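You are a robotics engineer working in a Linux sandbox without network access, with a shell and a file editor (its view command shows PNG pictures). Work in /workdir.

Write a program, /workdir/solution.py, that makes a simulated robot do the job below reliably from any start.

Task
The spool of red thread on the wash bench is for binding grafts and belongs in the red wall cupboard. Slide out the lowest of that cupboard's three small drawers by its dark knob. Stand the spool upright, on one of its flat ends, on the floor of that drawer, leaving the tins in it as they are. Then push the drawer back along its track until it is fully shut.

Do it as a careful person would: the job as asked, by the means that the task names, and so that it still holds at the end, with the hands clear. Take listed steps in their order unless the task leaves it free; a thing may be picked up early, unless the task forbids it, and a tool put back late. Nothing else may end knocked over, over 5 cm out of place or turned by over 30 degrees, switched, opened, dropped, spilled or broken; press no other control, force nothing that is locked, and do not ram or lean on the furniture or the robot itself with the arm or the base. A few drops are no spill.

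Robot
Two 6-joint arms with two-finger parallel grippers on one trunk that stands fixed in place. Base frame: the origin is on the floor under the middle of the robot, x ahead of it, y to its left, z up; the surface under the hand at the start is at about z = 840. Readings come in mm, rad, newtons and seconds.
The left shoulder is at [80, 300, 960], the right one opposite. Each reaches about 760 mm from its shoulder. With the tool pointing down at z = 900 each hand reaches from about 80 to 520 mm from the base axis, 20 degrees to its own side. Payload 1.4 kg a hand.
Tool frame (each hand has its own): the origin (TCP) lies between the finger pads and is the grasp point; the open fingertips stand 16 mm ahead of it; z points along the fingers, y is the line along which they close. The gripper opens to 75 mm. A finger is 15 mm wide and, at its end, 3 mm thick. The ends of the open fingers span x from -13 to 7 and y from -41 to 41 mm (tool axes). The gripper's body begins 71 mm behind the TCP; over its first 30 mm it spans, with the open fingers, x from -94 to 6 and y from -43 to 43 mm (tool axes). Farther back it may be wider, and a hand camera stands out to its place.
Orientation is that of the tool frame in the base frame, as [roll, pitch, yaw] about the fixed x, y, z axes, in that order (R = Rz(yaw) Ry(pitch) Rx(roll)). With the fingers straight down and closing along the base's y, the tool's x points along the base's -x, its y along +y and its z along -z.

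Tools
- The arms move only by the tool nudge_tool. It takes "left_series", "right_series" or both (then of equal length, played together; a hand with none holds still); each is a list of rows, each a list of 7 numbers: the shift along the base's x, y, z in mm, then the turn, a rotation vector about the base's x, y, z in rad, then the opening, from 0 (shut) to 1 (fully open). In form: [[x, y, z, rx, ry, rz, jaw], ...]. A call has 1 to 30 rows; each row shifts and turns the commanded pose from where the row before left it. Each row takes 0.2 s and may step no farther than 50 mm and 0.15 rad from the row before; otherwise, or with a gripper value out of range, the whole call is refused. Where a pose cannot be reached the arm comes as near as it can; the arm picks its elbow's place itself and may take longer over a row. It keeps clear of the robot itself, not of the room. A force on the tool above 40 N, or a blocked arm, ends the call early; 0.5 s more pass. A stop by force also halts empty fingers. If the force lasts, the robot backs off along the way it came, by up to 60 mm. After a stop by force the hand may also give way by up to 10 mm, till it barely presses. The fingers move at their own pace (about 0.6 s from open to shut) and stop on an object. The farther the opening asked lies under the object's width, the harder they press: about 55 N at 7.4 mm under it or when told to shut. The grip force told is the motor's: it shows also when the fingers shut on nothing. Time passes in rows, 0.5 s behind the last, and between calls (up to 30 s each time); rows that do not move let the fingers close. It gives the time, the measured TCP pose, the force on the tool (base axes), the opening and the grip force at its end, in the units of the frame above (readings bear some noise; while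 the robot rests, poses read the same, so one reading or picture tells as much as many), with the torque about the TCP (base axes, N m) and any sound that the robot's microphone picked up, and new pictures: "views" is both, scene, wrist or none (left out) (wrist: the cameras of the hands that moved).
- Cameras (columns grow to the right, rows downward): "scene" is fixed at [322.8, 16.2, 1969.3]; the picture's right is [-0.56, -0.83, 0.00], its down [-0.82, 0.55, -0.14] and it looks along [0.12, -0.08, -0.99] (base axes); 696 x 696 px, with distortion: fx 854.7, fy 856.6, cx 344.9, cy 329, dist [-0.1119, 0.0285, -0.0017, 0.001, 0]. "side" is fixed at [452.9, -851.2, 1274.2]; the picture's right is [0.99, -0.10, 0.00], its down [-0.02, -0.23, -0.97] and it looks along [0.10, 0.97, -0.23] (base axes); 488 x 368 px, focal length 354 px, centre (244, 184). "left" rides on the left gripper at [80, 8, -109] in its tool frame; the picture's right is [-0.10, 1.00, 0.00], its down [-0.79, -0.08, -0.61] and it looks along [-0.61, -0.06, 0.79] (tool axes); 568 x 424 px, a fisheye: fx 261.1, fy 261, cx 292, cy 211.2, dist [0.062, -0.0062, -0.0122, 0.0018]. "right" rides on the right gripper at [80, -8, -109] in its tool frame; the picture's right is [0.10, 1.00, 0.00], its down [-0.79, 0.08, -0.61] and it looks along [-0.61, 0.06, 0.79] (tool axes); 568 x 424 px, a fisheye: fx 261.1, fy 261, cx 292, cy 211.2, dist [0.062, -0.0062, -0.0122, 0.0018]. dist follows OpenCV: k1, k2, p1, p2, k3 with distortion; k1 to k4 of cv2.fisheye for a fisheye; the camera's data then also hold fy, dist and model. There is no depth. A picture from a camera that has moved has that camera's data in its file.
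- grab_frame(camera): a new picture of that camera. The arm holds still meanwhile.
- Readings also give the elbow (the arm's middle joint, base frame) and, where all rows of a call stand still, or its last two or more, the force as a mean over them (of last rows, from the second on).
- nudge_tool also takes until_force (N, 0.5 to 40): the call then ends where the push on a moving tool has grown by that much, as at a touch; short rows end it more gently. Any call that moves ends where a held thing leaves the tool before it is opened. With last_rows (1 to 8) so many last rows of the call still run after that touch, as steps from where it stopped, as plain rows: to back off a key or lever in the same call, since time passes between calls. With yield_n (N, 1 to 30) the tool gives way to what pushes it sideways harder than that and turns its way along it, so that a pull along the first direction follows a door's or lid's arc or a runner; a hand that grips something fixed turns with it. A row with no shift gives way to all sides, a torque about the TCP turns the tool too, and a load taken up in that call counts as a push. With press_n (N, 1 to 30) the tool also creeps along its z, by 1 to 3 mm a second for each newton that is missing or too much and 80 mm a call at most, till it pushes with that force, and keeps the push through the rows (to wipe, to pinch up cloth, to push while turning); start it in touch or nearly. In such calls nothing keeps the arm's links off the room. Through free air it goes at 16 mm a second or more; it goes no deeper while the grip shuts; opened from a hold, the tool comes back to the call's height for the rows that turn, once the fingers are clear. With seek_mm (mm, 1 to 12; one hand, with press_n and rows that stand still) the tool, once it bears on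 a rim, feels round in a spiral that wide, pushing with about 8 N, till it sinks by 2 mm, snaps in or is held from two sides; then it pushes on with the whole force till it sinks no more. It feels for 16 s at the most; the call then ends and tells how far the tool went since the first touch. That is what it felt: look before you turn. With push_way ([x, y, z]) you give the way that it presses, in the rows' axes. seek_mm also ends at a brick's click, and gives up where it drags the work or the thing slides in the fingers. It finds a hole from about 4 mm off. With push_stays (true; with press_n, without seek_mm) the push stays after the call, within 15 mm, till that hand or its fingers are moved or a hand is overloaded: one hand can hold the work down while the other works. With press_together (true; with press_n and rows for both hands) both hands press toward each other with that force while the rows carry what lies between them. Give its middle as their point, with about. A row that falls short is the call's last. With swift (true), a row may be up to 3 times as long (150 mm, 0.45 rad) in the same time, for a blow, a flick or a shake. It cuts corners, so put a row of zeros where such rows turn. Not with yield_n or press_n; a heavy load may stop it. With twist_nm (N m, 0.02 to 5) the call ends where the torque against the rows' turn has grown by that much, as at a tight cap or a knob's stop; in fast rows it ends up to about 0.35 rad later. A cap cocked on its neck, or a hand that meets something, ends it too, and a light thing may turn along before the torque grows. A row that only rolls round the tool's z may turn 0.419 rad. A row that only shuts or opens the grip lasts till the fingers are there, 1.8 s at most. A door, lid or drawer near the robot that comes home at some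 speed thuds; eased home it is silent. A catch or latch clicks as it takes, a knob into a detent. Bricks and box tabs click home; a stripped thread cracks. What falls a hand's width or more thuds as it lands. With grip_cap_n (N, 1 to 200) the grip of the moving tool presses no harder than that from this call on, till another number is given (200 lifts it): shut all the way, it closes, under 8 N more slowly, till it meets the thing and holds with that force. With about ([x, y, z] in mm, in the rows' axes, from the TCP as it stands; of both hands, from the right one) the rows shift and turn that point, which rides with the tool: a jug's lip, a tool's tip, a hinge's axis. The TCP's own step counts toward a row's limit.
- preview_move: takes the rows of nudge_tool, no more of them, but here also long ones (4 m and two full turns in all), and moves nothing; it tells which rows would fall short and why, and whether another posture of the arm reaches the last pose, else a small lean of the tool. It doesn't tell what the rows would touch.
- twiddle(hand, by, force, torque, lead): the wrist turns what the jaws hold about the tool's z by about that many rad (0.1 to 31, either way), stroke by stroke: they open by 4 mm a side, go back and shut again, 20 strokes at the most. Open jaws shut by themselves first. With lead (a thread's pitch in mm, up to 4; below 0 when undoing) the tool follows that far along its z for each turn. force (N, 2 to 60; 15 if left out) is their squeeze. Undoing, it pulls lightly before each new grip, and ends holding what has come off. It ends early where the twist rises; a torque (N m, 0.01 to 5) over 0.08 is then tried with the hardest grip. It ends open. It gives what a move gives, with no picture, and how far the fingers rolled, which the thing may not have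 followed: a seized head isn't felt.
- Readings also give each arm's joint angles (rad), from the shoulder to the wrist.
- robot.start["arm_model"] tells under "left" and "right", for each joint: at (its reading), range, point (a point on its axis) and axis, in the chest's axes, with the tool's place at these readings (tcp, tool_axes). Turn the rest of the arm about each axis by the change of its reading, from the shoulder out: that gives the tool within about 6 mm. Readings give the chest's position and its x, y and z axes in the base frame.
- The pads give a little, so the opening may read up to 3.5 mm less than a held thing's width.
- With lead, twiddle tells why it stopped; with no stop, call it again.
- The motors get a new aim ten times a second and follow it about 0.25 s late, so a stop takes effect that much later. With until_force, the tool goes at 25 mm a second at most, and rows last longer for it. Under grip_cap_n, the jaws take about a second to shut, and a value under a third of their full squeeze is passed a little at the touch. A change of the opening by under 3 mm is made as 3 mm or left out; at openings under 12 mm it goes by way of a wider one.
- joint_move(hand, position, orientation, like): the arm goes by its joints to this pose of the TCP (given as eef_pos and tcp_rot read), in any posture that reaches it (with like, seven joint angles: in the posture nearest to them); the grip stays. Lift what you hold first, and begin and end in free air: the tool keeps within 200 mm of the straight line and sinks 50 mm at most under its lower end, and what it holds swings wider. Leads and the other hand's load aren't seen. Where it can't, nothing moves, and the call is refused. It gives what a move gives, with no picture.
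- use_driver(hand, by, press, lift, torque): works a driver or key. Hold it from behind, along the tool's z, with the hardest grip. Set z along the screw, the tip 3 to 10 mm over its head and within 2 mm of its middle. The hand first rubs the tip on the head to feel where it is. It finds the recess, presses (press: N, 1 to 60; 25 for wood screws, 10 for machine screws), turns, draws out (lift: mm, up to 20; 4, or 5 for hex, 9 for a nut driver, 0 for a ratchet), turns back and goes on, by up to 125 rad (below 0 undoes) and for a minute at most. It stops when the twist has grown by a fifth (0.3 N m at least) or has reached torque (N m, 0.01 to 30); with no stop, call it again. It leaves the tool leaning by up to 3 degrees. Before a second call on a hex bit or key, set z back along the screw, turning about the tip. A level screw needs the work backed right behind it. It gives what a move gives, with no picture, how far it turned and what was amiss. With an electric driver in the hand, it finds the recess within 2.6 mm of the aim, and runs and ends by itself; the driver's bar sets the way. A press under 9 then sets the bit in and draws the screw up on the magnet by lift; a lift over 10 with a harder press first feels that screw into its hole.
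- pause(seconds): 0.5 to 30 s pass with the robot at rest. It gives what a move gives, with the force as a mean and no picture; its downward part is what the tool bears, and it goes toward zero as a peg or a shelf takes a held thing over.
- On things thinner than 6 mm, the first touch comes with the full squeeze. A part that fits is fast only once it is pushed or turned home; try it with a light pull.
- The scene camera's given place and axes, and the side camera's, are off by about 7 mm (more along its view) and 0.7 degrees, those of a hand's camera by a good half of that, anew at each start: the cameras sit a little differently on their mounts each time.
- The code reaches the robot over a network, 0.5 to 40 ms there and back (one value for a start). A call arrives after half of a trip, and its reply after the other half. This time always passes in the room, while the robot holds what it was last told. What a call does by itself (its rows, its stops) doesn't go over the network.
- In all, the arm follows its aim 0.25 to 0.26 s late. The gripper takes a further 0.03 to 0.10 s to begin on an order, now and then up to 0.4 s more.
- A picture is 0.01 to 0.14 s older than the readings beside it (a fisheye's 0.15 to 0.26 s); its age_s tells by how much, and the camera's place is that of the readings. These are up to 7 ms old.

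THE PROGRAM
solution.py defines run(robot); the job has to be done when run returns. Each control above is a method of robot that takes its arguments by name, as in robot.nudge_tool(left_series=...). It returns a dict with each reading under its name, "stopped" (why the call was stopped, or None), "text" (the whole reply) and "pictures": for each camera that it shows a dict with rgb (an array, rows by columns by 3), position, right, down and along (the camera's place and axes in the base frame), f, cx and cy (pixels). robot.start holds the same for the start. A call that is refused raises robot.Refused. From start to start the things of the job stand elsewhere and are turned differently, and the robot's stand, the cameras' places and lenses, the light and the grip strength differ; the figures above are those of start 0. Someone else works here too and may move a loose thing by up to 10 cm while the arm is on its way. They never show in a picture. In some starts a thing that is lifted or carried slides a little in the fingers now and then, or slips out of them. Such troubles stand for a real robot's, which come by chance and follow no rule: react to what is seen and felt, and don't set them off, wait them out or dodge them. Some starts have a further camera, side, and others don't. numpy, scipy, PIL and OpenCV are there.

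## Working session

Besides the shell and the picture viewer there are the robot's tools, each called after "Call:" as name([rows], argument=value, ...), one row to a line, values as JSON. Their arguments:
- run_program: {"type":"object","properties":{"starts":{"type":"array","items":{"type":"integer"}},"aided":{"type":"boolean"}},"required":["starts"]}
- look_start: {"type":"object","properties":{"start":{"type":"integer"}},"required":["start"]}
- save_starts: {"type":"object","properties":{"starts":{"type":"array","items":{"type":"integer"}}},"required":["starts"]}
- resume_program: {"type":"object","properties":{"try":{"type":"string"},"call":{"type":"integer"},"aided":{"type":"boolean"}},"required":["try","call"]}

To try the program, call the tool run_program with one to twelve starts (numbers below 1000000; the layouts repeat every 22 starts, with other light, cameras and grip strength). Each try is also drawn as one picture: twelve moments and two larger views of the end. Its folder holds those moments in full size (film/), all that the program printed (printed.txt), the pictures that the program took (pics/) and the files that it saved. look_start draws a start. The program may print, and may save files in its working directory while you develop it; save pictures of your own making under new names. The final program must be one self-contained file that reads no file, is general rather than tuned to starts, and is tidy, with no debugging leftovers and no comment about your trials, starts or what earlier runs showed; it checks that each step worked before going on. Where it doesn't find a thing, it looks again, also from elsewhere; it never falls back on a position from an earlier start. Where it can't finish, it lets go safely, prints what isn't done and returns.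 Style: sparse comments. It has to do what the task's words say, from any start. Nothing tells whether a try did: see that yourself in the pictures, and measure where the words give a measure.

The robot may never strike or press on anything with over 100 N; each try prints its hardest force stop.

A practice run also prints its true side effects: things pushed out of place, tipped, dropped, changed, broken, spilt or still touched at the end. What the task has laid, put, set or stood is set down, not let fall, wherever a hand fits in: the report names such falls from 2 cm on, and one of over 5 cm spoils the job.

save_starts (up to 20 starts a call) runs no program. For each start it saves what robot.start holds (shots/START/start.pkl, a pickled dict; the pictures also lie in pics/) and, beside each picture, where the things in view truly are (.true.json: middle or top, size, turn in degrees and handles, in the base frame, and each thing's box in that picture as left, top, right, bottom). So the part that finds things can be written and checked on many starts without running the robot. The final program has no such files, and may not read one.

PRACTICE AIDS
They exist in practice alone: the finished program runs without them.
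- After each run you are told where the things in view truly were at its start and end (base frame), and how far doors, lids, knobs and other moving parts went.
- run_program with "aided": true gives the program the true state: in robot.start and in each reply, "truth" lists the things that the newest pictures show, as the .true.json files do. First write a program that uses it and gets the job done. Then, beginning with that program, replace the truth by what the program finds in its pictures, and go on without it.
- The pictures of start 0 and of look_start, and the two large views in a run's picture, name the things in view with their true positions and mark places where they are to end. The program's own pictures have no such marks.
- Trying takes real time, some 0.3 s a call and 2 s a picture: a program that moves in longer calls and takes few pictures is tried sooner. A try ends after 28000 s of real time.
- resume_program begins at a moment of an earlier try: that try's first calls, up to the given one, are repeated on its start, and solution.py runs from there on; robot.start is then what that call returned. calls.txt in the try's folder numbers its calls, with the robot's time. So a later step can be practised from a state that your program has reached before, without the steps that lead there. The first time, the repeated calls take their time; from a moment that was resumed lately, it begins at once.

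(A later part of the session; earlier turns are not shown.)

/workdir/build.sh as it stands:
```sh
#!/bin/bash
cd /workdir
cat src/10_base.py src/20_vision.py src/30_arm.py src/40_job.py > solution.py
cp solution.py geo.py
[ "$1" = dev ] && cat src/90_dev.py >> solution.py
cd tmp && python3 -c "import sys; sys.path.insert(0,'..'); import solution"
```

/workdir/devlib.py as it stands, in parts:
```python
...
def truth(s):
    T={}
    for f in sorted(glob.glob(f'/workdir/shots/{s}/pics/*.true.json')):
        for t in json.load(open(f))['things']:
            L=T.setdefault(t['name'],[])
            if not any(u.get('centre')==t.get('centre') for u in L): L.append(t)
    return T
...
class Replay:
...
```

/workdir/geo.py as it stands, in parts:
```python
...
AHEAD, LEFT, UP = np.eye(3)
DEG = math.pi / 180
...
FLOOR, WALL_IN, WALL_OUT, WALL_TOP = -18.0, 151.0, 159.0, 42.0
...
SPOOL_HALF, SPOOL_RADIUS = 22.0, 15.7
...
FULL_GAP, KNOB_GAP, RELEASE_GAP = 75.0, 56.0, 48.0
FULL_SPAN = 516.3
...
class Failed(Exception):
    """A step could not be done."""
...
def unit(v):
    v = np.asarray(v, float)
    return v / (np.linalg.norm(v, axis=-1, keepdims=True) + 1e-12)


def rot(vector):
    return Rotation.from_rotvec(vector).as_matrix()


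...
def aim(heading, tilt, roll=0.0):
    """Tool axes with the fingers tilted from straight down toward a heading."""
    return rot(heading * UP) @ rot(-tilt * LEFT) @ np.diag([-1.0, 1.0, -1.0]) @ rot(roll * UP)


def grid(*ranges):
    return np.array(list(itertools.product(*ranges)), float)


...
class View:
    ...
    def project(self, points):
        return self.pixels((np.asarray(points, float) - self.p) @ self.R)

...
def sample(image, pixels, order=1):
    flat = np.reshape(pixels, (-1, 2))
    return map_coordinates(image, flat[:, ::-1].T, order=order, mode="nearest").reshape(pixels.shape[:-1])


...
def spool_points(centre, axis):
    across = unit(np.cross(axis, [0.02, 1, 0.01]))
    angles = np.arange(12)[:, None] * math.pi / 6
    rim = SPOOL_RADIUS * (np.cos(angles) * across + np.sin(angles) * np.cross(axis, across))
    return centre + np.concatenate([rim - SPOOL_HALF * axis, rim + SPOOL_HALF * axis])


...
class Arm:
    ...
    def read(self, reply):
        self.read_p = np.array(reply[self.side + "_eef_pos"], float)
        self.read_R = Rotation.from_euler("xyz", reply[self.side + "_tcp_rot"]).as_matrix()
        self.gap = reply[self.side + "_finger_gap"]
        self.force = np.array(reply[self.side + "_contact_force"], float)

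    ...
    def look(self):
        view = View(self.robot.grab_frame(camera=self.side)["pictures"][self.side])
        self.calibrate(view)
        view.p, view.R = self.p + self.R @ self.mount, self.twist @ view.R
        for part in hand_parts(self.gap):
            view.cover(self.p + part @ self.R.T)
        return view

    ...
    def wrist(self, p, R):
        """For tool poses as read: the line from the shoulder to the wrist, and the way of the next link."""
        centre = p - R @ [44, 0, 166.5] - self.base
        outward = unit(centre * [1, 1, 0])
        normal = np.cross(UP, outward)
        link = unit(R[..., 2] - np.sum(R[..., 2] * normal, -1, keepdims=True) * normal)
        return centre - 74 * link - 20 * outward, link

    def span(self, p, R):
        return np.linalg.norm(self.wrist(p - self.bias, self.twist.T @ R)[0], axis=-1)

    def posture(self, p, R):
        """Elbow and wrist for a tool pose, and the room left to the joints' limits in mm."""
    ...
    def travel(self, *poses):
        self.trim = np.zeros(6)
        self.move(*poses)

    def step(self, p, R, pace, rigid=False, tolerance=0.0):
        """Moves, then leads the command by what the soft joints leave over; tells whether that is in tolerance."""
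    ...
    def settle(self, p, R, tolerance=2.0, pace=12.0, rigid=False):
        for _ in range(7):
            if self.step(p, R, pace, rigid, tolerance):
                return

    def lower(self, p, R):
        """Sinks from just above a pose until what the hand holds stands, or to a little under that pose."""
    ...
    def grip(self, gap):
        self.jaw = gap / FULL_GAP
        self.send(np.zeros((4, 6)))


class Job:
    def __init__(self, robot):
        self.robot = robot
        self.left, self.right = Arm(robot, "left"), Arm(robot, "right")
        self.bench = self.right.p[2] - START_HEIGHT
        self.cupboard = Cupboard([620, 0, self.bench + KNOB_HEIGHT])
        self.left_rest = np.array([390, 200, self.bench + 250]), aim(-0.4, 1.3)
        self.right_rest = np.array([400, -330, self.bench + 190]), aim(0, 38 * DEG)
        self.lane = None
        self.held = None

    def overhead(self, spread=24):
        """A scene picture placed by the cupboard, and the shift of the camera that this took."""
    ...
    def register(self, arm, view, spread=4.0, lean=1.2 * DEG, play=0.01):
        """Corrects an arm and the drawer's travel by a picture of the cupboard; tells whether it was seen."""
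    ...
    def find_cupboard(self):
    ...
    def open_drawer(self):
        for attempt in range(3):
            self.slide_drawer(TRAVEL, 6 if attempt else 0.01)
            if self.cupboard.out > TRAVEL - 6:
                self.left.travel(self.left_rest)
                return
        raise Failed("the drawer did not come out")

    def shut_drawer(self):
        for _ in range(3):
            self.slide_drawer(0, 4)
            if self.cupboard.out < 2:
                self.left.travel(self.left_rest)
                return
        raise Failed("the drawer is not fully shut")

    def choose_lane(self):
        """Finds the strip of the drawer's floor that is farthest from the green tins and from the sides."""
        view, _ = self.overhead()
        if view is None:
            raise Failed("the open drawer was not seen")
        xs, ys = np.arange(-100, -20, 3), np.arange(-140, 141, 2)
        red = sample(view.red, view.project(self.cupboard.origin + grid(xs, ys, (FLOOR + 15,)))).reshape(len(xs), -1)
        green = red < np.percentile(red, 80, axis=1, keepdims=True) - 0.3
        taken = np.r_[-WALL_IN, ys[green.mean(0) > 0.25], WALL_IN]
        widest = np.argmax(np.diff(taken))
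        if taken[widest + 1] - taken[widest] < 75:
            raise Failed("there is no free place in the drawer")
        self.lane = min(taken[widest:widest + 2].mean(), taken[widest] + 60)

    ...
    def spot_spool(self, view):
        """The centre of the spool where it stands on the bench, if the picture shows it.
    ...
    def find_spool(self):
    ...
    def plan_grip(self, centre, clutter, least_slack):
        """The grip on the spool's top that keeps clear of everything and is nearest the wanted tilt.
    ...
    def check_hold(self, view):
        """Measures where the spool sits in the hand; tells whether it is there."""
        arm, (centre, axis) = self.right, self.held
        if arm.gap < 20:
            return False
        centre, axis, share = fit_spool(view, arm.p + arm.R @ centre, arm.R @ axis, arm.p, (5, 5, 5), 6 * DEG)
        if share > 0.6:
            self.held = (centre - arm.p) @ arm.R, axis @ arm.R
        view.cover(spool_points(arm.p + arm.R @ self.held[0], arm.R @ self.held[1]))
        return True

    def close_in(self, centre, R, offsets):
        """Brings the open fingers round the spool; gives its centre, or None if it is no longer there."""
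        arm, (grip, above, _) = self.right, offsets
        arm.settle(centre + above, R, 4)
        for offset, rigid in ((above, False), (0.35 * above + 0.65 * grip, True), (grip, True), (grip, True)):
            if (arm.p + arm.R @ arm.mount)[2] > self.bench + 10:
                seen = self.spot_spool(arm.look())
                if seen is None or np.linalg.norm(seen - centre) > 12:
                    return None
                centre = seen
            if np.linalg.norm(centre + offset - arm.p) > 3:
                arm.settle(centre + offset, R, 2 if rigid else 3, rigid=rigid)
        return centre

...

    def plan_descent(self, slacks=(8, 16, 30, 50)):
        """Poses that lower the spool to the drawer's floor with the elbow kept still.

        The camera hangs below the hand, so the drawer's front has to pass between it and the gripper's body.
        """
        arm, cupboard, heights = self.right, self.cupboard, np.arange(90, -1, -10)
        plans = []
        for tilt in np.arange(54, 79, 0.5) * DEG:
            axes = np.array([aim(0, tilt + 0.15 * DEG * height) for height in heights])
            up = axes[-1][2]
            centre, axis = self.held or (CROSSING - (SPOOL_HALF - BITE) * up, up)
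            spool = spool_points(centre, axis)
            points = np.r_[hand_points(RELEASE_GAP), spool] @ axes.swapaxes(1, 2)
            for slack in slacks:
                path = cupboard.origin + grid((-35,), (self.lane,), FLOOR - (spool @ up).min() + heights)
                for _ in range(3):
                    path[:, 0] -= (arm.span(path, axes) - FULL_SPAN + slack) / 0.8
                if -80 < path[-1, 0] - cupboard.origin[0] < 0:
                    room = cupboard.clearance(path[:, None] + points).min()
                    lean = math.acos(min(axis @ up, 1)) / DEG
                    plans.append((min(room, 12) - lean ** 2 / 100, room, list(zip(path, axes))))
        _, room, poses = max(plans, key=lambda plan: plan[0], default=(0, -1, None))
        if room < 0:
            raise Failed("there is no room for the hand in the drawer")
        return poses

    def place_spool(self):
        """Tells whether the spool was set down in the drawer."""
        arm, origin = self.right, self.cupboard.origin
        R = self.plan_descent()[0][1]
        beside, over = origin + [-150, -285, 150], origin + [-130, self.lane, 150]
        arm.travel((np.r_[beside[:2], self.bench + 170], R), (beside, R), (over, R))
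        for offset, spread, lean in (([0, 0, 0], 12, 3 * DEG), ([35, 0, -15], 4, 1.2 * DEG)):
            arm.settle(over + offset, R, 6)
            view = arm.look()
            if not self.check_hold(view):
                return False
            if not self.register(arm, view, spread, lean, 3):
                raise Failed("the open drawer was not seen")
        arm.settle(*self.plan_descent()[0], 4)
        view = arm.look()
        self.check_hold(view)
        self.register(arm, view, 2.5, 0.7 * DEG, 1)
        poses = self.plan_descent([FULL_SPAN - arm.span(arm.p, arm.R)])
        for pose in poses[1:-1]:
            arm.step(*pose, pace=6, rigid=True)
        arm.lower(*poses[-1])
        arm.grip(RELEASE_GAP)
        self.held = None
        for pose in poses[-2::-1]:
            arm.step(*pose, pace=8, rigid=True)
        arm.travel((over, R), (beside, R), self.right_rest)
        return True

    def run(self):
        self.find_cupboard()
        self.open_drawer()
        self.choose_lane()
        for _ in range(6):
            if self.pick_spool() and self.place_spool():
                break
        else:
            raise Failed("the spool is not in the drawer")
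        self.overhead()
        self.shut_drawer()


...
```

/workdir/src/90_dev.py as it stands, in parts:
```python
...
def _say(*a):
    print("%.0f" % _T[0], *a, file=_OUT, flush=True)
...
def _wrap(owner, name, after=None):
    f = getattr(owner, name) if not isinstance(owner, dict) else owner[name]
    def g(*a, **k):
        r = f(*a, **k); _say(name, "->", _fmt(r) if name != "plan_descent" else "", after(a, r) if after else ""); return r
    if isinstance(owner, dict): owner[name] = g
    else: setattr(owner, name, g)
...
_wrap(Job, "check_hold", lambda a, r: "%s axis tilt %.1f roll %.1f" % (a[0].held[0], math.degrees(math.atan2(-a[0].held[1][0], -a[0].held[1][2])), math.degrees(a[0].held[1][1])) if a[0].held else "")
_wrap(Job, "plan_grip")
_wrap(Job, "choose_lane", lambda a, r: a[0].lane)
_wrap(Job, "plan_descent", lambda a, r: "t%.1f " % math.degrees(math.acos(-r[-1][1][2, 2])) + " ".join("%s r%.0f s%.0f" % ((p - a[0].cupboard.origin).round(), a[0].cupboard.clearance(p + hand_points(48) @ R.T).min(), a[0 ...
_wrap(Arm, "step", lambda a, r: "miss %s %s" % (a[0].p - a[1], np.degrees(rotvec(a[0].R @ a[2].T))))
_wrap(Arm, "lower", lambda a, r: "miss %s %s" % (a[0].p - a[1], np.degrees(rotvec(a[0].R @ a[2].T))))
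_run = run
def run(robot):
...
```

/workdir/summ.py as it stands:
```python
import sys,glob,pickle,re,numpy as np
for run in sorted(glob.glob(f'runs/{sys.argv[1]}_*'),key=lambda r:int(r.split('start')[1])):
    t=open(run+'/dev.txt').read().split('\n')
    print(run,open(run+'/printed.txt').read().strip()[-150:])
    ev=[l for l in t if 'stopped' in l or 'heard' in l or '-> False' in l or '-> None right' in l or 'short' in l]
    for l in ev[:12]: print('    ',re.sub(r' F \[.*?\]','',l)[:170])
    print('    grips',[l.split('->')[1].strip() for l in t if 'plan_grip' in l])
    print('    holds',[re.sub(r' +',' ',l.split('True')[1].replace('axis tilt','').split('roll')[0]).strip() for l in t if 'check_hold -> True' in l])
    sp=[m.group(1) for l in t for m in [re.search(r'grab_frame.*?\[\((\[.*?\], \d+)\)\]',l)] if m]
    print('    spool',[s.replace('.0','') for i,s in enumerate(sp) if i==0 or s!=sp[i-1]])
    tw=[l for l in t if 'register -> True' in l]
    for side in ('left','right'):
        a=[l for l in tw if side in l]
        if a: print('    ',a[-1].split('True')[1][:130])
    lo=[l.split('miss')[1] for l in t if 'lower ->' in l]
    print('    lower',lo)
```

```bash
cd /workdir && cp geo.py old/good2.py && python3 summ.py 012 && for s in 13 19; do echo; awk '/plan_grip/{f=1} f' runs/012_start$s/dev.txt | awk '/scene/{exit} 1' | grep -v "best_fit\|grab_frame\|fit_spool" | sed -e 's/ gap.*//; s/mount.*//; s/  */ /g' | awk '/^[0-9]+ #/{if(l)print l; l=$2" "$6$7$8" F"$10$11$12; next} /step ->|lower/{sub(/.*miss/,""); l=l" miss"$0; next} /plan_desc/{next} {if(l)print l; l=""; print}' | cut -c1-120 | head -62; done
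```

```text
runs/012_start6 Done: the spool stands in the lowest drawer, and the drawer is shut.
     17 step -> False miss [-3.1  1.5  1.9] [-0.2 -0.3 -0. ]
     60 step -> False miss [-3.5 -1.2 -1.9] [-0.3  0.6  0.4]
     81   #53 r 8 p [481.0, -77.4, 1290.3] gap 29.3  ["right hand out of reach, approached as far as the arm can: row 5 (row 5: the arm can't take that pose from this posture;
     81 step -> False miss [-21.1  -0.1   2.3] [-0.6 -0.2  0.3]
     82   #54 r 3 p [487.5, -77.5, 1290.2] gap 29.3  ["right hand out of reach, approached as far as the arm can: row 2 (row 2: the arm can't take that pose from this posture;
     82 step -> False miss [-14.6  -0.2   2.2] [-0.2 -0.5  0.4]
     83 step -> False miss [-12.7  -2.    1.5] [-0.  -0.4  0.2]
     84 step -> False miss [-11.4  -0.4  -3.4] [-0.5  0.3  0.3]
     85   #57 r 2 p [490.7, -77.7, 1284.6] gap 29.3  ["right hand out of reach, approached as far as the arm can: row 1 (row 1: the arm can't take that pose from this posture;
     85 step -> False miss [-11.4  -0.4  -3.4] [-0.5  0.3  0.1]
     86 step -> False miss [-12.2   0.5  -0.9] [ 0.3 -0.2  0.1]
     87 step -> False miss [-10.9   1.3  -5. ] [-0.1  0.4  0.1]
    grips ['(R(h-24 t58 r0), [[  0.3  -0.1  17.1] [-10.5   4.7  47.1] [-36.  -13.9  72.1]])', '(R(h0 t52 r0), [[  1.2   0.   17. ] [-11.4   0.   47. ] [-39.4 -30.   72. ]])']
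    holds ['[17.8 0. 8.2] 52.6', '[17.9 0. 8.5] 53.2', '[17.6 -0.3 8.4] 52.9', '[17.6 -0.1 8.3] 52.8']
    spool ['[476, -237, 862], 0', '[437, -265, 916], 0', '[450, -72, 1289], 23', '[490, -71, 1268], 22', '[533, -73, 1253], 26', '[564, -75, 1161], 0', '[722, -75, 1161], 0']
      left bias [  5.6  -0.9 -15.2] twist [ 3.1  1.6 -2.4] mount [ 0.9 -1.3 -5.1] out 0.4 origin [ 582.4   17.5 1157. ]
      right bias [-13.4   2.5   4.1] twist [-3.5 -1.5  1.5] mount [4.5 3.1 3. ] out 157.9 origin [ 582.4   17.5 1157. ]
    lower [' [-2.7 -1.2  0.3] [ 0.1 -0.2  0.1]']
runs/012_start13 Done: the spool stands in the lowest drawer, and the drawer is shut.
     18 step -> False miss [-2.9  1.6  3.5] [-0.  -0.6  0. ]
     20 step -> False miss [-0.7 -0.6  2.5] [0.2 0.1 0.1]
     21 step -> False miss [-0.5 -0.7  4.3] [-0.5 -0.3  0.1]
     22 step -> False miss [-0.2 -0.5  2.9] [-0.4 -0.2  0.1]
     23 step -> False miss [ 0.8 -0.6 -3.6] [ 0.2  0.3 -0.2]
     24 step -> False miss [ 1.1 -0.2 -3.7] [ 0.2  0.3 -0.2]
     25 step -> False miss [ 0.3  0.3 -3.4] [ 0.2  0.3 -0. ]
     52 step -> False miss [ 4.6 -2.1 -2.1] [ 0.1  0.  -0. ]
     77 step -> False miss [-1.7 -2.3  7.2] [-0.  -0.7  0.1]
     80 step -> False miss [2.9 0.1 3.8] [0.  0.3 0.2]
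     82 step -> False miss [4.1 0.2 3. ] [-0.1 -0.5  0.1]
     105 step -> False miss [-2.8  0.3  2.7] [-0.3 -0.5 -0.1]
    grips ['(R(h-8 t60 r10), [[ -3.6  -0.7  21.4] [ -9.    0.   51.4] [-36.7 -26.1  76.4]])', '(R(h0 t52 r0), [[  1.2   0.   17. ] [ -5.8   0.   47. ] [-33.8 -30.   72. ]])', '(R(h0 t52 r0), [[  1.2   0.   17. ] [ -5.9   0.   47. ] [-33.9 -30.   72. ]])']
    holds ['[14.2 -0.2 8.3] 52.3', '[14. -0.4 8.6] 52.2', '[13.9 -0. 8.5] 52.1', '[14.1 -0.3 8.5] 52.1']
    spool ['[779, -279, 862], 0', '[721, -335, 862], 0', '[684, -359, 898], 2', '[475, -122, 1294], 23', '[496, -122, 1279], 21', '[529, -123, 1255], 20', '[558, -126, 1161], 0', '[717, -126, 1161], 0']
      left bias [-6.9 -0.2 17.3] twist [-3.4 -2.9  0.2] mount [1.8 5.3 0.2] out 0.7 origin [ 600.9  -29.  1157.1]
      right bias [10.2  3.9 -4.8] twist [-0.4  1.3 -0.3] mount [ 3.1  1.7 -1.3] out 158.2 origin [ 600.9  -29.  1157.1]
    lower [' [ 0.4 -1.5  0.6] [-0.2  0.1 -0. ]']
runs/012_start19 Done: the spool stands in the lowest drawer, and the drawer is shut.
     17 step -> False miss [-3.   1.7  4.2] [-0.2 -0.5 -0.2]
     20 step -> False miss [-0.2 -0.5  3.1] [-0.  -0.3  0. ]
     21 step -> False miss [-0.   0.4  2.7] [-0.  -0.3  0.1]
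     63 step -> False miss [ 0.2 -1.   8.1] [ 0.  -0.8  0.4]
     64 step -> False miss [ 0.2 -0.1  5.7] [-0.  -0.6  0.2]
     66 step -> False miss [-0.6  0.7 -3. ] [-0.3  0.3  0. ]
     70 step -> False miss [-9.1  1.9 -2. ] [ 0.3  0.5 -0.5]
     70 step -> False miss [-6.7 -0.9 -4.1] [ 0.1 -0.  -0.4]
     71 step -> False miss [-6.7 -1.1 -3.8] [-0.1  0.  -0.1]
     72 step -> False miss [-6.9 -1.4 -3.6] [0.  0.2 0.1]
     74 step -> False miss [-3.7 -0.9 -3.1] [0.3 0.4 0.3]
     75 step -> False miss [-3.8 -0.8 -3.3] [0.1 0.4 0.1]
    grips ['(R(h-16 t58 r10), [[ -0.1  -1.2  17. ] [ -5.2   0.2  47. ] [-32.1 -22.1  72. ]])', '(R(h-16 t58 r10), [[ -0.1  -1.2  17. ] [ -6.2   0.5  47. ] [-33.1 -21.8  72. ]])']
    holds ['[13.3 0.5 3.8] 59.2', '[13.1 0.7 4.3] 59.3', '[13.3 0.4 3.8] 58.9', '[13.3 0.4 3.8] 58.9']
    spool ['[760, -250, 862], 0', '[731, -261, 913], 8', '[531, -66, 1299], 26', '[545, -72, 1281], 24', '[583, -79, 1250], 20', '[606, -80, 1161], 0', '[764, -80, 1161], 0']
      left bias [-0.8  2.6 -4.4] twist [ 2.4  0.3 -0.8] mount [-1.7 -0.3 -4.2] out 0.6 origin [ 639.7   22.1 1156.2]
      right bias [ 11.3   2.4 -34.5] twist [-2.3  5.9 -0.7] mount [ 8.2 -1.1 -3.3] out 158.2 origin [ 639.7   22.1 1156.2]
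    lower [' [-2.6 -1.4  4.6] [ 0.2 -0.2  0. ]']

60 plan_grip -> (R(h-8 t60 r10), [[ -3.6 -0.7 21.4] [ -9. 0. 51.4] [-36.7 -26.1 76.4]]) 
#39 [736.6,-303.3,945.3] F[-8.1,-0.8,-1.1]
64 spot_spool -> [ 735.7 -316.6 862.1] right bias [-0. -0. -6.5] twist [0.8 2.7 0. ] 
#41 [402.3,-330.3,1036.4] F[1.8,1.2,0.6]
#43 [588.9,-333.9,975.3] F[-7.0,-0.1,-2.7]
71 spot_spool -> [ 718.9 -332.9 862.1] right bias [-0. -0. -1.9] twist [0.4 2.4 0. ] 
71 plan_grip -> (R(h0 t52 r0), [[ 1.2 0. 17. ] [ -5.8 0. 47. ] [-33.8 -30. 72. ]]) 
#45 [682.8,-361.3,942.3] F[-6.6,0.5,-0.5]
74 spot_spool -> [ 719.3 -338.1 862.1] right bias [-0. -0. -4.3] twist [0.7 2.3 0. ] 
74 plan_grip -> (R(h0 t52 r0), [[ 1.2 0. 17. ] [ -5.9 0. 47. ] [-33.9 -30. 72. ]]) 
#47 [683.9,-366.5,944.3] F[-7.3,1.1,0.2]
#48 [711.6,-340.4,920.6] F[-7.7,0.8,-0.6] miss [-1.7 -2.3 7.2] [-0. -0.7 0.1]
#49 [712.9,-338.7,913.4] F[-8.4,-0.2,-1.4] miss [-0.4 -0.6 -0. ] [ 0. -0.1 -0. ]
78 spot_spool -> [ 720.2 -335.1 862.1] right bias [-0. -0. -5.3] twist [0.9 1.9 0. ] 
#51 [715.2,-335.8,916.4] F[-8.5,0.3,-0.6] miss [ 0.9 -0.7 2. ] [ 0. -0.2 0.1]
79 spot_spool -> [ 719.1 -335. 862.1] right bias [-0. -0. -5.5] twist [0.8 2.6 0. ] 
#53 [720.7,-334.9,898.9] F[-4.3,0.0,0.2] miss [2.9 0.1 3.8] [0. 0.3 0.2]
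#54 [722.6,-335.4,897.5] F[-4.0,0.5,1.4] miss [ 4.8 -0.4 2.4] [-0.1 -0.2 -0.1]
81 spot_spool -> [ 720.2 -335.3 862.1] right bias [-0. -0. -5.5] twist [0.7 2.4 0. ] 
#56 [725.4,-335.1,887.5] F[-9.2,-1.0,2.4] miss [4.1 0.2 3. ] [-0.1 -0.5 0.1]
#57 [725.0,-335.2,886.6] F[-2.6,0.2,0.1] miss [3.7 0.1 2.1] [-0.1 -0.4 -0.3]
83 spot_spool -> [ 720.4 -335.1 862.1] right bias [ 0. -0. -5.6] twist [0.7 2.1 0. ] 
#59 [722.3,-335.1,883.9] F[-8.4,0.4,0.5] miss [ 0.8 -0. -0.8] [-0. 0.2 -0.2]
#60 [722.4,-334.7,883.5] F[-7.6,0.1,-0.2]
#61 [714.8,-334.7,892.5] F[3.1,-0.1,-1.9]
#62 [686.9,-362.3,920.9] F[8.1,-0.3,-0.6]
89 check_hold -> True [14.2 -0.2 8.3] axis tilt 52.3 roll 0.4
#64 [462.4,-207.4,1313.0] F[-4.0,-2.9,-9.4]
#65 [469.9,-122.4,1314.5] F[-1.8,-3.4,-4.8]
#66 [469.9,-122.4,1314.5] F[-1.8,-3.4,-5.4] miss [-1. -0.9 1.8] [-0.1 -0.2 0.2]
100 check_hold -> True [14. -0.4 8.6] axis tilt 52.2 roll 0.3
100 register -> True right bias [11.4 2.4 -5.5] twist [-0.6 1. -0.5] 
#68 [491.1,-124.6,1299.6] F[-2.9,-0.6,-5.0] miss [-3.4 -0.6 2. ] [-0.4 -0.1 -0.3]
101 check_hold -> True [13.9 -0. 8.5] axis tilt 52.1 roll 0.3
101 register -> True right bias [10.8 4. -5.4] twist [-0.6 1.2 -0.3] 
#70 [524.7,-125.3,1276.2] F[-4.7,-1.9,-4.9] miss [-3.4 0.2 1.8] [-0. -0.1 -0.2]
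104 check_hold -> True [14.1 -0.3 8.5] axis tilt 52.1 roll 0.2
104 register -> True right bias [10.2 3.9 -4.8] twist [-0.4 1.3 -0.3] 
#72 [528.0,-125.1,1266.5] F[-1.9,0.5,-1.0] miss [-2.8 0.3 2.7] [-0.3 -0.5 -0.1]
#73 [534.4,-125.0,1250.1] F[1.2,1.6,2.6] miss [-0.1 0.4 -3.7] [-0.3 0.5 0.1]
#74 [538.0,-124.9,1243.9] F[0.5,1.6,1.5] miss [0. 0.5 0.1] [-0.3 -0. 0.2]
#75 [539.8,-125.8,1237.5] F[-1.3,0.0,-0.5] miss [-1.5 -0.4 3.7] [ 0.2 -0.3 -0. ]
#76 [544.3,-125.5,1223.6] F[-0.4,0.7,1.4] miss [-0.1 -0.1 -0.2] [0.4 0.2 0.1]
#77 [548.0,-125.2,1212.5] F[0.6,1.4,2.2] miss [ 0.7 0.2 -1.3] [0.1 0.2 0.1]
#78 [550.2,-125.6,1205.2] F[-7.3,-3.2,-6.9] miss [ 0.1 -0.2 1.4] [ 0.1 -0.2 0.1]
#79 [551.7,-125.2,1192.1] F[-3.5,-0.1,-1.4] miss [-1. 0.2 -1.7] [-0. 0.1 -0.1]
#80 [553.1,-128.2,1188.8] F[-0.7,0.4,0.4]
#81 [553.2,-128.1,1188.4] F[-3.6,-1.2,-3.4]
#82 [554.4,-127.4,1184.2] F[-0.1,0.5,1.1]
#83 [554.6,-127.4,1183.9] F[-5.7,-2.3,-4.2]
#84 [555.5,-126.9,1184.4] F[0.8,-0.1,1.7] miss [ 0.4 -1.5 0.6] [-0.2 0.1 -0. ]
#85 [555.5,-126.8,1184.7] F[0.6,0.1,1.2]
#86 [555.2,-125.6,1188.1] F[-4.9,-3.5,-5.0] miss [ 2.5 -0.2 -5.7] [ 0.1 0.8 -0.1]
#87 [552.2,-126.4,1201.3] F[6.8,4.3,6.3] miss [ 2.1 -1. -2.5] [ 0.1 0.3 -0.1]
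#88 [548.2,-124.7,1211.3] F[5.1,2.8,4.7] miss [ 0.9 0.7 -2.5] [ 0.1 0.2 -0.1]
#89 [543.7,-125.4,1223.1] F[5.2,1.6,4.9] miss [-0.7 0. -0.7] [ 0.1 0. -0. ]
#90 [539.7,-126.4,1236.2] F[-1.7,-2.2,-2.3] miss [-1.6 -1. 2.4] [-0. -0.3 -0. ]
#91 [537.3,-125.1,1244.2] F[-4.1,-3.2,-7.4] miss [-0.7 0.3 0.4] [ 0.2 -0.2 -0.1]
#92 [534.6,-124.8,1253.7] F[-1.4,-1.2,-3.2] miss [ 0.1 0.6 -0.1] [-0. 0.1 0.1]
#93 [533.0,-125.4,1259.3] F[4.0,2.0,3.8] miss [ 2.2 0. -4.5] [-0.3 0.5 0.1]
#94 [526.8,-126.7,1274.3] F[2.7,1.6,3.2] miss [-0.1 -1.3 0.5] [ 0. -0.3 -0.2]

56 plan_grip -> (R(h-16 t58 r10), [[ -0.1 -1.2 17. ] [ -5.2 0.2 47. ] [-32.1 -22.1 72. ]]) 
#34 [737.5,-257.6,952.9] F[-8.2,-1.5,-0.3]
59 spot_spool -> [ 763.3 -238.8 861.2] right bias [ -0. 0. -32.3] twist [0.7 7.8 0.1] 
59 plan_grip -> (R(h-16 t58 r10), [[ -0.1 -1.2 17. ] [ -6.2 0.5 47. ] [-33.1 -21.8 72. ]]) 
#36 [729.9,-260.9,951.8] F[8.7,0.8,0.7]
#37 [757.4,-239.3,948.6] F[-8.5,-2.0,-0.5] miss [ 0.2 -1. 8.1] [ 0. -0.8 0.4]
#38 [757.4,-238.4,946.2] F[-5.1,-1.4,0.0] miss [ 0.2 -0.1 5.7] [-0. -0.6 0.2]
#39 [757.1,-238.4,939.8] F[-6.5,-1.0,0.5] miss [-0.1 -0.1 -0.7] [-0. 0.2 0.1]
65 spot_spool -> [ 769.6 -235.4 861.2] right bias [ -0. 0. -34.2] twist [0.7 7.5 0.1] 
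#41 [762.9,-234.2,939.4] F[-8.6,-1.6,-0.8] miss [-0.6 0.7 -3. ] [-0.3 0.3 0. ]
#42 [764.3,-234.0,942.1] F[-8.5,-1.6,-0.3] miss [ 0.8 0.9 -0.3] [-0. 0.2 -0.3]
67 spot_spool -> [ 776.5 -234. 861.2] right bias [ 0. 0. -35.1] twist [-0.3 4.7 0. ] 
#44 [759.3,-235.5,921.1] F[-8.6,-1.1,-0.1] miss [-15. -0.9 -2.6] [-0.1 -0. -0.5]
68 spot_spool -> [ 775.2 -235.8 861.2] right bias [ 0. 0. -34.5] twist [0.4 6.3 0. ] 
#46 [766.0,-235.1,910.7] F[-6.1,-0.9,1.0] miss [-9.1 1.9 -2. ] [ 0.3 0.5 -0.5]
#47 [768.4,-237.9,908.6] F[-10.7,-2.1,0.2] miss [-6.7 -0.9 -4.1] [ 0.1 -0. -0.4]
#48 [768.4,-238.1,908.9] F[-5.7,-0.1,0.3] miss [-6.7 -1.1 -3.8] [-0.1 0. -0.1]
#49 [768.2,-238.4,909.1] F[-5.6,0.9,-0.9] miss [-6.9 -1.4 -3.6] [0. 0.2 0.1]
#50 [768.1,-238.2,909.3] F[1.3,1.2,0.7] miss [-7. -1.2 -3.4] [0.1 0.2 0.1]
73 spot_spool -> [ 773.9 -235.8 861.2] right bias [ 0. 0. -35.9] twist [1. 7.4 0.1] 
#52 [770.1,-237.9,911.0] F[8.1,0.9,0.2] miss [-3.7 -0.9 -3.1] [0.3 0.4 0.3]
#53 [770.0,-237.8,910.8] F[-3.4,-0.6,0.1] miss [-3.8 -0.8 -3.3] [0.1 0.4 0.1]
#54 [770.0,-237.7,911.2] F[-5.8,-1.2,-0.2] miss [-3.8 -0.7 -2.9] [0.1 0.4 0. ]
#55 [773.0,-237.8,914.5] F[2.3,0.0,-0.6] miss [-0.8 -0.8 0.4] [ 0.1 -0.7 0.1]
#56 [773.2,-238.9,914.7] F[3.2,1.6,0.7]
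#57 [764.9,-238.2,933.0] F[5.5,0.3,-1.5]
#58 [738.8,-257.1,959.1] F[8.6,1.3,-0.1]
82 check_hold -> True [13.3 0.5 3.8] axis tilt 59.2 roll 0.3
#60 [499.8,-155.7,1342.2] F[-2.7,-2.1,-3.1]
#61 [508.5,-71.1,1344.5] F[-3.6,-3.6,-6.3]
#62 [508.5,-71.1,1344.5] F[-4.3,-3.0,-5.9] miss [-1.2 -0.7 2.4] [ 0.7 -0.2 -0.1]
93 check_hold -> True [13.1 0.7 4.3] axis tilt 59.3 roll 0.5
93 register -> True right bias [ 17. 8.3 -33.1] twist [-3.1 5. -0.2] 
#64 [525.3,-79.3,1327.8] F[-0.4,1.0,-0.6] miss [-2.4 -0.7 3.5] [-0.4 -0.3 -0.2]
94 check_hold -> True [13.3 0.4 3.8] axis tilt 58.9 roll 0.6
94 register -> True right bias [ 15.3 9.4 -33.7] twist [-2.9 5.3 -0.1] 
#66 [566.9,-80.4,1303.1] F[-6.5,-4.4,-8.3] miss [-2.6 -0.7 3.3] [-0.4 -0.4 -0.2]
#67 [567.0,-80.8,1303.2] F[-0.3,1.2,0.5] miss [-2.5 -1.1 3.4] [-0. -0.4 -0.2]
#68 [570.5,-79.0,1298.1] F[-4.1,-1.2,-3.5] miss [ 1. 0.7 -1.7] [0.2 0.3 0.2]
99 check_hold -> True [13.3 0.4 3.8] axis tilt 58.9 roll 0.6
99 register -> True right bias [ 11.3 2.4 -34.5] twist [-2.3 5.9 -0.7] 
#70 [579.3,-72.9,1289.8] F[0.9,0.5,1.6] miss [-1.2 -0.1 -1. ] [0.6 0.2 0.2]
#71 [583.8,-72.7,1282.0] F[-0.3,1.3,1.0] miss [0.1 0.1 1.2] [ 0.1 -0.4 0.1]
#72 [587.3,-72.7,1268.6] F[1.6,2.6,3.6] miss [ 0.6 0.1 -2.2] [-0.3 0.4 -0. ]
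#73 [591.3,-72.1,1256.0] F[2.3,1.4,3.2] miss [ 1.9 0.7 -4.8] [-0.5 0.3 -0.2]
#74 [593.6,-72.6,1245.8] F[4.5,3.3,3.8] miss [ 1.6 0.2 -5. ] [-0.2 0.4 0. ]
#75 [594.8,-72.0,1237.1] F[3.4,1.8,2.8] miss [ 0.4 0.8 -3.7] [-0.5 0.2 -0.1]
#76 [595.2,-73.4,1232.0] F[2.3,1.9,2.5] miss [-1.5 -0.6 1.2] [-0. -0.2 0.2]
#77 [597.4,-74.2,1223.5] F[2.9,1.8,2.4] miss [-1.3 -1.4 2.7] [ 0.4 -0.2 0.1]
#78 [597.8,-74.2,1213.5] F[-3.6,-1.6,-3.7]
#79 [598.1,-73.9,1215.3] F[-3.6,-3.3,-3.9]
#80 [598.0,-74.2,1215.4] F[0.2,-1.3,0.4] miss [-2.6 -1.4 4.6] [ 0.2 -0.2 0. ]
#81 [600.0,-73.6,1207.1] F[2.2,2.2,2.8]
#82 [599.7,-73.0,1219.8] F[-9.5,-4.7,-8.3] miss [ 1. -0.2 -1. ] [ 0.7 0.3 -0.1]
#83 [600.4,-71.4,1220.6] F[-3.6,-2.2,-5.2] miss [ 3.7 1.4 -10.2] [-0.1 1.1 -0. ]
#84 [592.9,-73.8,1246.5] F[-4.1,-3.2,-3.9] miss [-1.5 -1. 5.7] [ 0.4 -0.4 0.2]
#85 [593.0,-72.4,1248.4] F[-1.2,-1.8,-3.6] miss [ 1. 0.4 -2.4] [-0.1 0.3 0.1]
#86 [589.6,-72.9,1258.8] F[0.9,0.7,0.0] miss [ 0.2 -0.1 -2. ] [-0.3 0.2 -0. ]
#87 [585.8,-73.3,1274.5] F[4.4,4.1,3.9] miss [-0.9 -0.5 3.7] [ 0.2 -0.7 -0.2]
#88 [582.9,-72.5,1282.8] F[2.6,1.4,2.2] miss [-0.8 0.3 2. ] [ 0.3 -0.2 -0.1]
#89 [582.6,-72.0,1287.6] F[-4.1,-2.6,-6.5] miss [ 2.1 0.8 -3.2] [-0.2 0.3 0.3]
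#90 [576.7,-73.1,1301.7] F[-6.5,-4.6,-7.8] miss [-0.5 -0.3 0.9] [ 0.2 -0.2 0.2]
```

```bash
cd /workdir && sed -i "s/'-> False' in l/('-> False' in l and 'step' not in l)/" summ.py && grep -n "plan_descent\|register" runs/012_start6/dev.txt | sed -n 8,16p | cut -c1-200; python3 - <<'E'
from geo import *
from devlib import *
np.set_printoptions(precision=2, suppress=True, linewidth=200)
r=Replay('012_start6'); j=Job(r); a=j.right
for i in range(50,72):
    n,k,o=r.L[i]
    if n!='nudge_tool': continue
    a.read(o); w=a.wrist(a.read_p,a.read_R)[0]
    print(i,a.read_p,'t%.1f'%math.degrees(math.acos(-a.read_R[2,2])),'span %.1f'%np.linalg.norm(w),'slack %.1f'%a.posture(a.p,a.R)[2],np.array(o['right_joint angles']))
    if i==53: print([l for l in o['text'].split('\n') if 'reach' in l])
E
```

```text
98:80 register -> True right bias [-14.7   2.3   4. ] twist [-3.2 -1.6  1.4] mount [4.5 3.1 3. ] out 158.7 origin [ 582.4   17.5 1157. ]
117:87 register -> True right bias [-13.4   2.7   4.4] twist [-3.3 -1.4  1.8] mount [4.5 3.1 3. ] out 157.8 origin [ 582.4   17.5 1157. ]
118:87 plan_descent ->  t65.5 [-54. -92. 116.] r39 s7 [-44. -92.  86.] r35 s8 [-36. -92.  56.] r24 s8 [-29. -92.  26.] r11 s8
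137:95 register -> True right bias [-13.4   2.5   4.1] twist [-3.5 -1.5  1.5] mount [4.5 3.1 3. ] out 157.9 origin [ 582.4   17.5 1157. ]
138:95 plan_descent ->  t66.5 [-56. -92. 117.] r40 s12 [-46. -92.  87.] r35 s12 [-38. -92.  57.] r22 s12 [-31. -92.  27.] r10 s12
187:136 register -> True left bias [  4.5  -3.5 -11. ] twist [ 3.8  0.6 -2.5] mount [ 0.8 -1.3 -5.1] out 159.3 origin [ 582.4   17.5 1157. ]
194:138 register -> True left bias [  3.6  -4.4 -11.9] twist [ 3.9  0.9 -2.6] mount [ 0.8 -1.4 -5.2] out 159.3 origin [ 582.4   17.5 1157. ]
215:169 register -> True left bias [  5.6  -0.9 -15.2] twist [ 3.1  1.6 -2.4] mount [ 0.9 -1.3 -5.1] out 0.4 origin [ 582.4   17.5 1157. ]
50 [ 451.8  -76.1 1303.6] t74.8 span 513.7 slack 2.6 [0.74 0.39 0.   0.44 1.1  2.26 0.27]
51 [ 451.8  -76.1 1303.6] t74.8 span 513.7 slack 2.6 [0.74 0.39 0.   0.44 1.1  2.26 0.27]
53 [ 481.   -77.4 1290.3] t74.1 span 515.3 slack 1.0 [0.68 0.48 0.   0.34 1.1  2.23 0.27]
["right hand out of reach, approached as far as the arm can: row 5 (row 5: the arm can't take that pose from this posture; short by 10.0 mm and 0.0 rad)"]
54 [ 487.5  -77.5 1290.2] t74.4 span 516.1 slack 0.2 [0.67 0.5  0.   0.33 1.09 2.22 0.27]
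55 [ 489.4  -79.3 1289.5] t74.4 span 515.8 slack 0.5 [0.66 0.51 0.   0.31 1.09 2.21 0.27]
56 [ 490.7  -77.7 1284.6] t73.6 span 516.1 slack 0.2 [0.66 0.51 0.   0.33 1.09 2.21 0.27]
57 [ 490.7  -77.7 1284.6] t73.6 span 516.2 slack 0.1 [0.66 0.51 0.   0.33 1.09 2.21 0.27]
58 [ 489.9  -76.8 1287.1] t74.1 span 515.9 slack 0.4 [0.67 0.51 0.   0.32 1.09 2.21 0.28]
59 [ 491.2  -76.  1283. ] t73.5 span 516.0 slack 0.3 [0.67 0.51 0.   0.33 1.09 2.21 0.28]
61 [ 530.4  -77.4 1270. ] t77.6 span 505.2 slack 11.1 [0.61 0.43 0.   0.65 0.76 2.2  0.22]
62 [ 530.5  -77.5 1269.9] t77.6 span 505.0 slack 11.3 [0.61 0.43 0.   0.65 0.76 2.2  0.22]
63 [ 532.8  -75.6 1263.5] t76.9 span 504.1 slack 12.2 [0.61 0.42 0.   0.68 0.74 2.18 0.21]
64 [ 532.6  -77.7 1268.1] t77.5 span 503.9 slack 12.4 [0.61 0.42 0.   0.68 0.74 2.18 0.21]
65 [ 532.7  -77.7 1267.9] t77.5 span 503.7 slack 12.6 [0.61 0.42 0.   0.68 0.74 2.18 0.21]
66 [ 532.5  -76.8 1268.1] t77.6 span 503.9 slack 12.4 [0.61 0.42 0.   0.68 0.73 2.18 0.21]
67 [ 532.9  -77.5 1268.3] t77.6 span 503.9 slack 12.4 [0.61 0.42 0.   0.68 0.73 2.18 0.21]
69 [ 534.   -77.9 1268.6] t77.8 span 503.4 slack 12.9 [0.6  0.42 0.   0.68 0.73 2.17 0.22]
70 [ 537.3  -78.3 1258.2] t75.9 span 505.0 slack 11.3 [0.6  0.44 0.   0.66 0.77 2.16 0.24]
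71 [ 541.4  -76.  1245.3] t74.2 span 504.2 slack 12.1 [0.59 0.46 0.   0.67 0.78 2.15 0.25]
```

```bash
cd /workdir && python3 - <<'E'
j=open('src/40_job.py').read()
j=j.replace("""        self.lane = None
        self.held = None
""","""        self.lane = self.held = self.site = None
        self.trail = []
""")
old=j[j.index('    def close_in'):j.index('    def plan_descent')]
j=j.replace(old,'''    def back_out(self):
        """Takes the right hand out through the poses by which it came."""
        while self.trail:
            p, R, rigid = self.trail[-1]
            self.right.step(p, R, 8 if rigid else 22, rigid)
            self.trail.pop()

    def close_in(self, centre, clutter):
        """Brings the open fingers round the spool; tells whether it was still there and they got to it."""
        arm = self.right
        R, (grip, above, clear) = self.plan_grip(centre, clutter, -15)
        arm.travel((centre + clear, R))
        for attempt in range(5):
            seen = self.spot_spool(arm.look())
            if seen is None or np.linalg.norm(seen - centre) > 25:
                return False
            centre = seen
            if attempt == 0 or arm.posture(centre + grip, R)[2] < 1:
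                R, (grip, above, clear) = self.plan_grip(centre, clutter, 1)
            elif np.linalg.norm(centre + above - arm.p) < 4:
                break
            self.trail = [(centre + clear, R, False)]
            arm.settle(centre + above, R, 3)
        self.trail.append((centre + above, R, True))
        for offset in (0.35 * above + 0.65 * grip, grip, grip):
            if np.linalg.norm(centre + offset - arm.p) > 2.5:
                arm.settle(centre + offset, R, rigid=True)
                if (arm.p + arm.R @ arm.mount)[2] > self.bench + 10:
                    seen = self.spot_spool(arm.look())
                    if seen is None or np.linalg.norm(seen - centre) > 12:
                        return False
                    centre = seen
        self.site = centre, R, (grip, above, clear), arm.bias, arm.twist
        return ((centre + (SPOOL_HALF - 4) * UP - arm.p) @ arm.R)[2] < 13 and np.linalg.norm(centre + grip - arm.p) < 9

    def pick_spool(self):
        """Tells whether the spool is in the hand and lifted."""
        arm = self.right
        arm.jaw = 1.0
        if self.close_in(*self.find_spool()):
            arm.grip(0)
            if 24 < arm.gap < 35:
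                self.held = (self.site[0] - arm.p) @ arm.R * [1, 0, 1], unit(arm.R[2] * [1, 0, 1])
            else:
                arm.grip(FULL_GAP)
        self.back_out()
        return self.held is not None and self.check_hold(arm.look())

    def put_back(self):
        """Stands the spool on the bench where it was taken from."""
        arm = self.right
        centre, R, (grip, above, clear), arm.bias, arm.twist = self.site
        p = centre + grip
        p[2] = max(p[2], self.bench - (spool_points(*self.held) @ R[2]).min())
        arm.travel((np.r_[self.right_rest[0][:2], arm.p[2]], arm.R), self.right_rest, (centre + clear, R))
        self.trail = [(centre + clear, R, False), (centre + above, R, True)]
        arm.settle(centre + above, R, 4)
        arm.settle(p + 10 * UP, R, 3, rigid=True)
        arm.lower(p, R)
        arm.grip(FULL_GAP)
        self.held = None
        self.back_out()

''')
j=j.replace('''        if arm.gap < 20:
            return False
''','''        if arm.gap < 20:
            self.held = None
            return False
''')
old=j[j.index('    def place_spool'):]
j=j.replace(old,'''    def place_spool(self):
        """Carries the spool into the drawer and lets go once it stands on the floor."""
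        arm, origin, R = self.right, self.cupboard.origin, aim(0, 86 * DEG)
        beside, over = origin + [-150, -285, 150], origin + [-130, self.lane, 150]
        self.plan_descent()
        arm.travel((np.r_[beside[:2], max(self.bench + 170, arm.p[2])], R), (beside, R))
        self.trail = [(beside, R, False), (over, R, False)]
        for stage, (spread, lean) in enumerate(((12, 3 * DEG), (4, 1.2 * DEG), (2.5, 0.7 * DEG))):
            pose = self.plan_descent()[0] if stage == 2 else (over + stage * np.array([35, 0, -15]), R)
            arm.settle(*pose, tolerance=6 - stage, pace=20)
            view = arm.look()
            if not self.check_hold(view):
                return
            if not self.register(arm, view, spread, lean, 3 - stage) and stage == 1:
                raise Failed("the open drawer was not seen")
        poses = self.plan_descent([FULL_SPAN - arm.span(arm.p, arm.R)])
        for before, pose in zip(poses, poses[1:-1]):
            self.trail.append((*before, True))
            arm.step(*pose, pace=6, rigid=True)
        self.trail.append((*poses[-2], True))
        arm.lower(*poses[-1])
        arm.grip(RELEASE_GAP)
        self.held = None

    def spool_stands(self):
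        """Whether the scene camera shows the spool's round, pale top in the drawer."""
        view, _ = self.overhead()
        if view is None:
            return False
        tops = self.cupboard.origin + grid(np.arange(-105, 10, 2), np.arange(-135, 136, 2), (FLOOR + 2 * SPOOL_HALF,))
        ring = np.array([rot(k * math.pi / 8 * UP)[0] for k in range(16)])
        light = np.log(view.rgb[..., 1] + 6)
        inside, outside = (sample(light, view.project(tops[:, None] + (SPOOL_RADIUS + d) * ring)) for d in (-4, 4))
        return np.sort(inside - outside, 1)[:, 2].max() > 0.1

    def stow_spool(self):
        arm, trouble = self.right, "it could not be gripped"
        for _ in range(8):
            try:
                if self.held is not None or self.pick_spool():
                    self.place_spool()
                self.back_out()
            except Failed as reason:
                trouble = reason
                self.back_out()
                if arm.gap < 20:
                    self.held = None
                if self.held is not None and not isinstance(reason, Stopped):
                    self.put_back()
            if self.held is None:
                arm.travel(self.right_rest)
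                if self.site is not None and self.spool_stands():
                    return
        raise Failed(f"the spool does not stand in the drawer ({trouble})")

    def run(self):
        self.find_cupboard()
        self.open_drawer()
        self.choose_lane()
        self.stow_spool()
        self.shut_drawer()


def run(robot):
    try:
        Job(robot).run()
        print("Done: the spool stands in the lowest drawer, and the drawer is shut.")
    except Failed as reason:
        print("Not done:", reason)
''')
open('src/40_job.py','w').write(j)
d=open('src/90_dev.py').read()
d=d.replace('_wrap(Job, "plan_grip")','_wrap(Job, "plan_grip")\n_wrap(Job, "spool_stands")\n_wrap(Job, "close_in")\n_wrap(Job, "put_back")\n_fi = Failed.__init__\nFailed.__init__ = lambda s, *a: (_say("RAISED", type(s).__name__, *a), _fi(s, *a))[1]')
open('src/90_dev.py','w').write(d)
s=open('summ.py').read().replace("if 'stopped' in l or","if 'RAISED' in l or 'put_back' in l or")
s=s.replace("[l.split('->')[1].strip() for l in t if 'plan_grip' in l]","[re.sub(r' +',' ',l.split('->')[1].split(']')[0].strip()) for l in t if 'plan_grip' in l]")
open('summ.py','w').write(s)
E
./build.sh; cat > t_dr.py <<'E'
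from geo import *
from devlib import *
import sys
np.set_printoptions(precision=2, suppress=True, linewidth=200)
for run in sorted(sum((glob.glob('runs/'+a+'*') for a in sys.argv[1:]),[])):
    r=Replay(run[5:]); out=[]
    s=int(run.split('start')[1]); 
    sc=[i for i,(n,k,o) in enumerate(r.L) if n=='grab_frame' and k['camera']=='scene'][1:]
    for i in sc:
        T=r.L[i][2]['truth']; K=np.array(truth(s%22)['grafting drawer'][0]['handles'][0])-[5.5,0,0]
        j=Job(r); j.cupboard.origin=K; j.cupboard.out=158.4; r.i=i-1
        view,_=j.overhead()
        tops = K + grid(np.arange(-105, 10, 2), np.arange(-135, 136, 2), (FLOOR + 2 * SPOOL_HALF,))
        ring = np.array([rot(k * math.pi / 8 * UP)[0] for k in range(16)])
        light = np.log(view.rgb[..., 1] + 6)
        inside, outside = (sample(light, view.project(tops[:, None] + (SPOOL_RADIUS + d) * ring)) for d in (-4, 4))
        S=np.sort(inside - outside, 1); b=np.argmax(S[:,2])
        r.i=i-1; j.choose_lane()
        out.append('%s %s lane %.0f'%(S.max(0)[[0,2,4]],(tops[b]-K)[:2],j.lane))
    print(run[5:],' | '.join(out))
E
python3 t_dr.py 009 010 011 012
```

```text
Traceback (most recent call last):
  File "/workdir/t_dr.py", line 18, in <module>
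    r.i=i-1; j.choose_lane()
             ~~~~~~~~~~~~~^^
  File "/workdir/geo.py", line 659, in choose_lane
    raise Failed("there is no free place in the drawer")
geo.Failed: there is no free place in the drawer
```

```bash
cd /workdir && python3 - <<'E'
t=open('t_dr.py').read()
t=t.replace("        r.i=i-1; j.choose_lane()\n","""        xs, ys = np.arange(-100, -20, 3), np.arange(-140, 141, 2)
        red = sample(view.red, view.project(K + grid(xs, ys, (FLOOR + 15,)))).reshape(len(xs), -1)
        green = red < np.percentile(red, 80, axis=1, keepdims=True) - 0.3
        bar=''.join(str(min(9,int(10*g))) for g in green.mean(0)[::3])
""").replace("lane %.0f'%(S.max(0)[[0,2,4]],(tops[b]-K)[:2],j.lane)","%s'%(S.max(0)[[0,2,4]],(tops[b]-K)[:2],bar)")
open('t_dr.py','w').write(t)
E
python3 t_dr.py 009 010 011 012; wc -l geo.py
```

```text
009_start0 [0.81 0.97 1.22] [-39. -95.] 00001222210000000047888888887500000002678888888
010_start1 [0.81 0.93 1.18] [-37. -95.] 00000233321000000057888888887600000003678888888
010_start11 [0.39 0.53 0.7 ] [-21. -93.] 00000000000100000046788988987510000002677888887
010_start17 [0.55 0.58 0.67] [ -17. -101.] 00000000000000000157888999987500000005778888888
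010_start19 
010_start3 [1.04 1.22 1.32] [-29. -95.] 00001222210000000046788888887500000003578888888
010_start6 [0.76 0.87 1.03] [-27. -95.] 00000111100000000047888888887600000002678888888
011_start13 [0.02 0.06 0.24] [-59.  97.] 00000000000000000047888888887500000003678888888
011_start19 [0.03 0.06 0.19] [-57. 113.] 00000000000000000047788888887500000004677888877
011_start6 [0.01 0.1  0.2 ] [-55.  17.] 00000000000000000047888888887500000002577888888
011_start8 [0.02 0.06 0.21] [-55. 107.] 00000000000000000047888888887500000003778788888
012_start13 [0.01 0.06 0.22] [-61.  99.] 00000000000000000047888888887400000003678888888 | [0.76 0.9  1.  ] [-35. -97.] 00000122220000000057888888887500000004778888888
012_start19 [0.03 0.1  0.17] [-85. 133.] 00000000000000000057788888877500000004677888887 | [0.63 0.69 0.96] [-37. -99.] 00001222110000000047788888887500000004677888888
012_start6 [0.01 0.1  0.2 ] [-55.  17.] 00000000000000000047888888887500000002677888888 | [0.71 0.85 1.14] [-31. -93.] 00000111100000000047888888887600000002678888888
937 geo.py
```

```bash
cd /workdir && sed -i 's/\[:, 2\].max() > 0.1$/[:, 2].max() > 0.25/' src/40_job.py && grep -n "> 0.25" src/40_job.py && wc -l src/* && ./build.sh dev
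```

```text
117:        taken = np.r_[-WALL_IN, ys[green.mean(0) > 0.25], WALL_IN]
363:        return np.sort(inside - outside, 1)[:, 2].max() > 0.25
   75 src/10_base.py
  298 src/20_vision.py
  166 src/30_arm.py
  398 src/40_job.py
   68 src/90_dev.py
 1005 total
```

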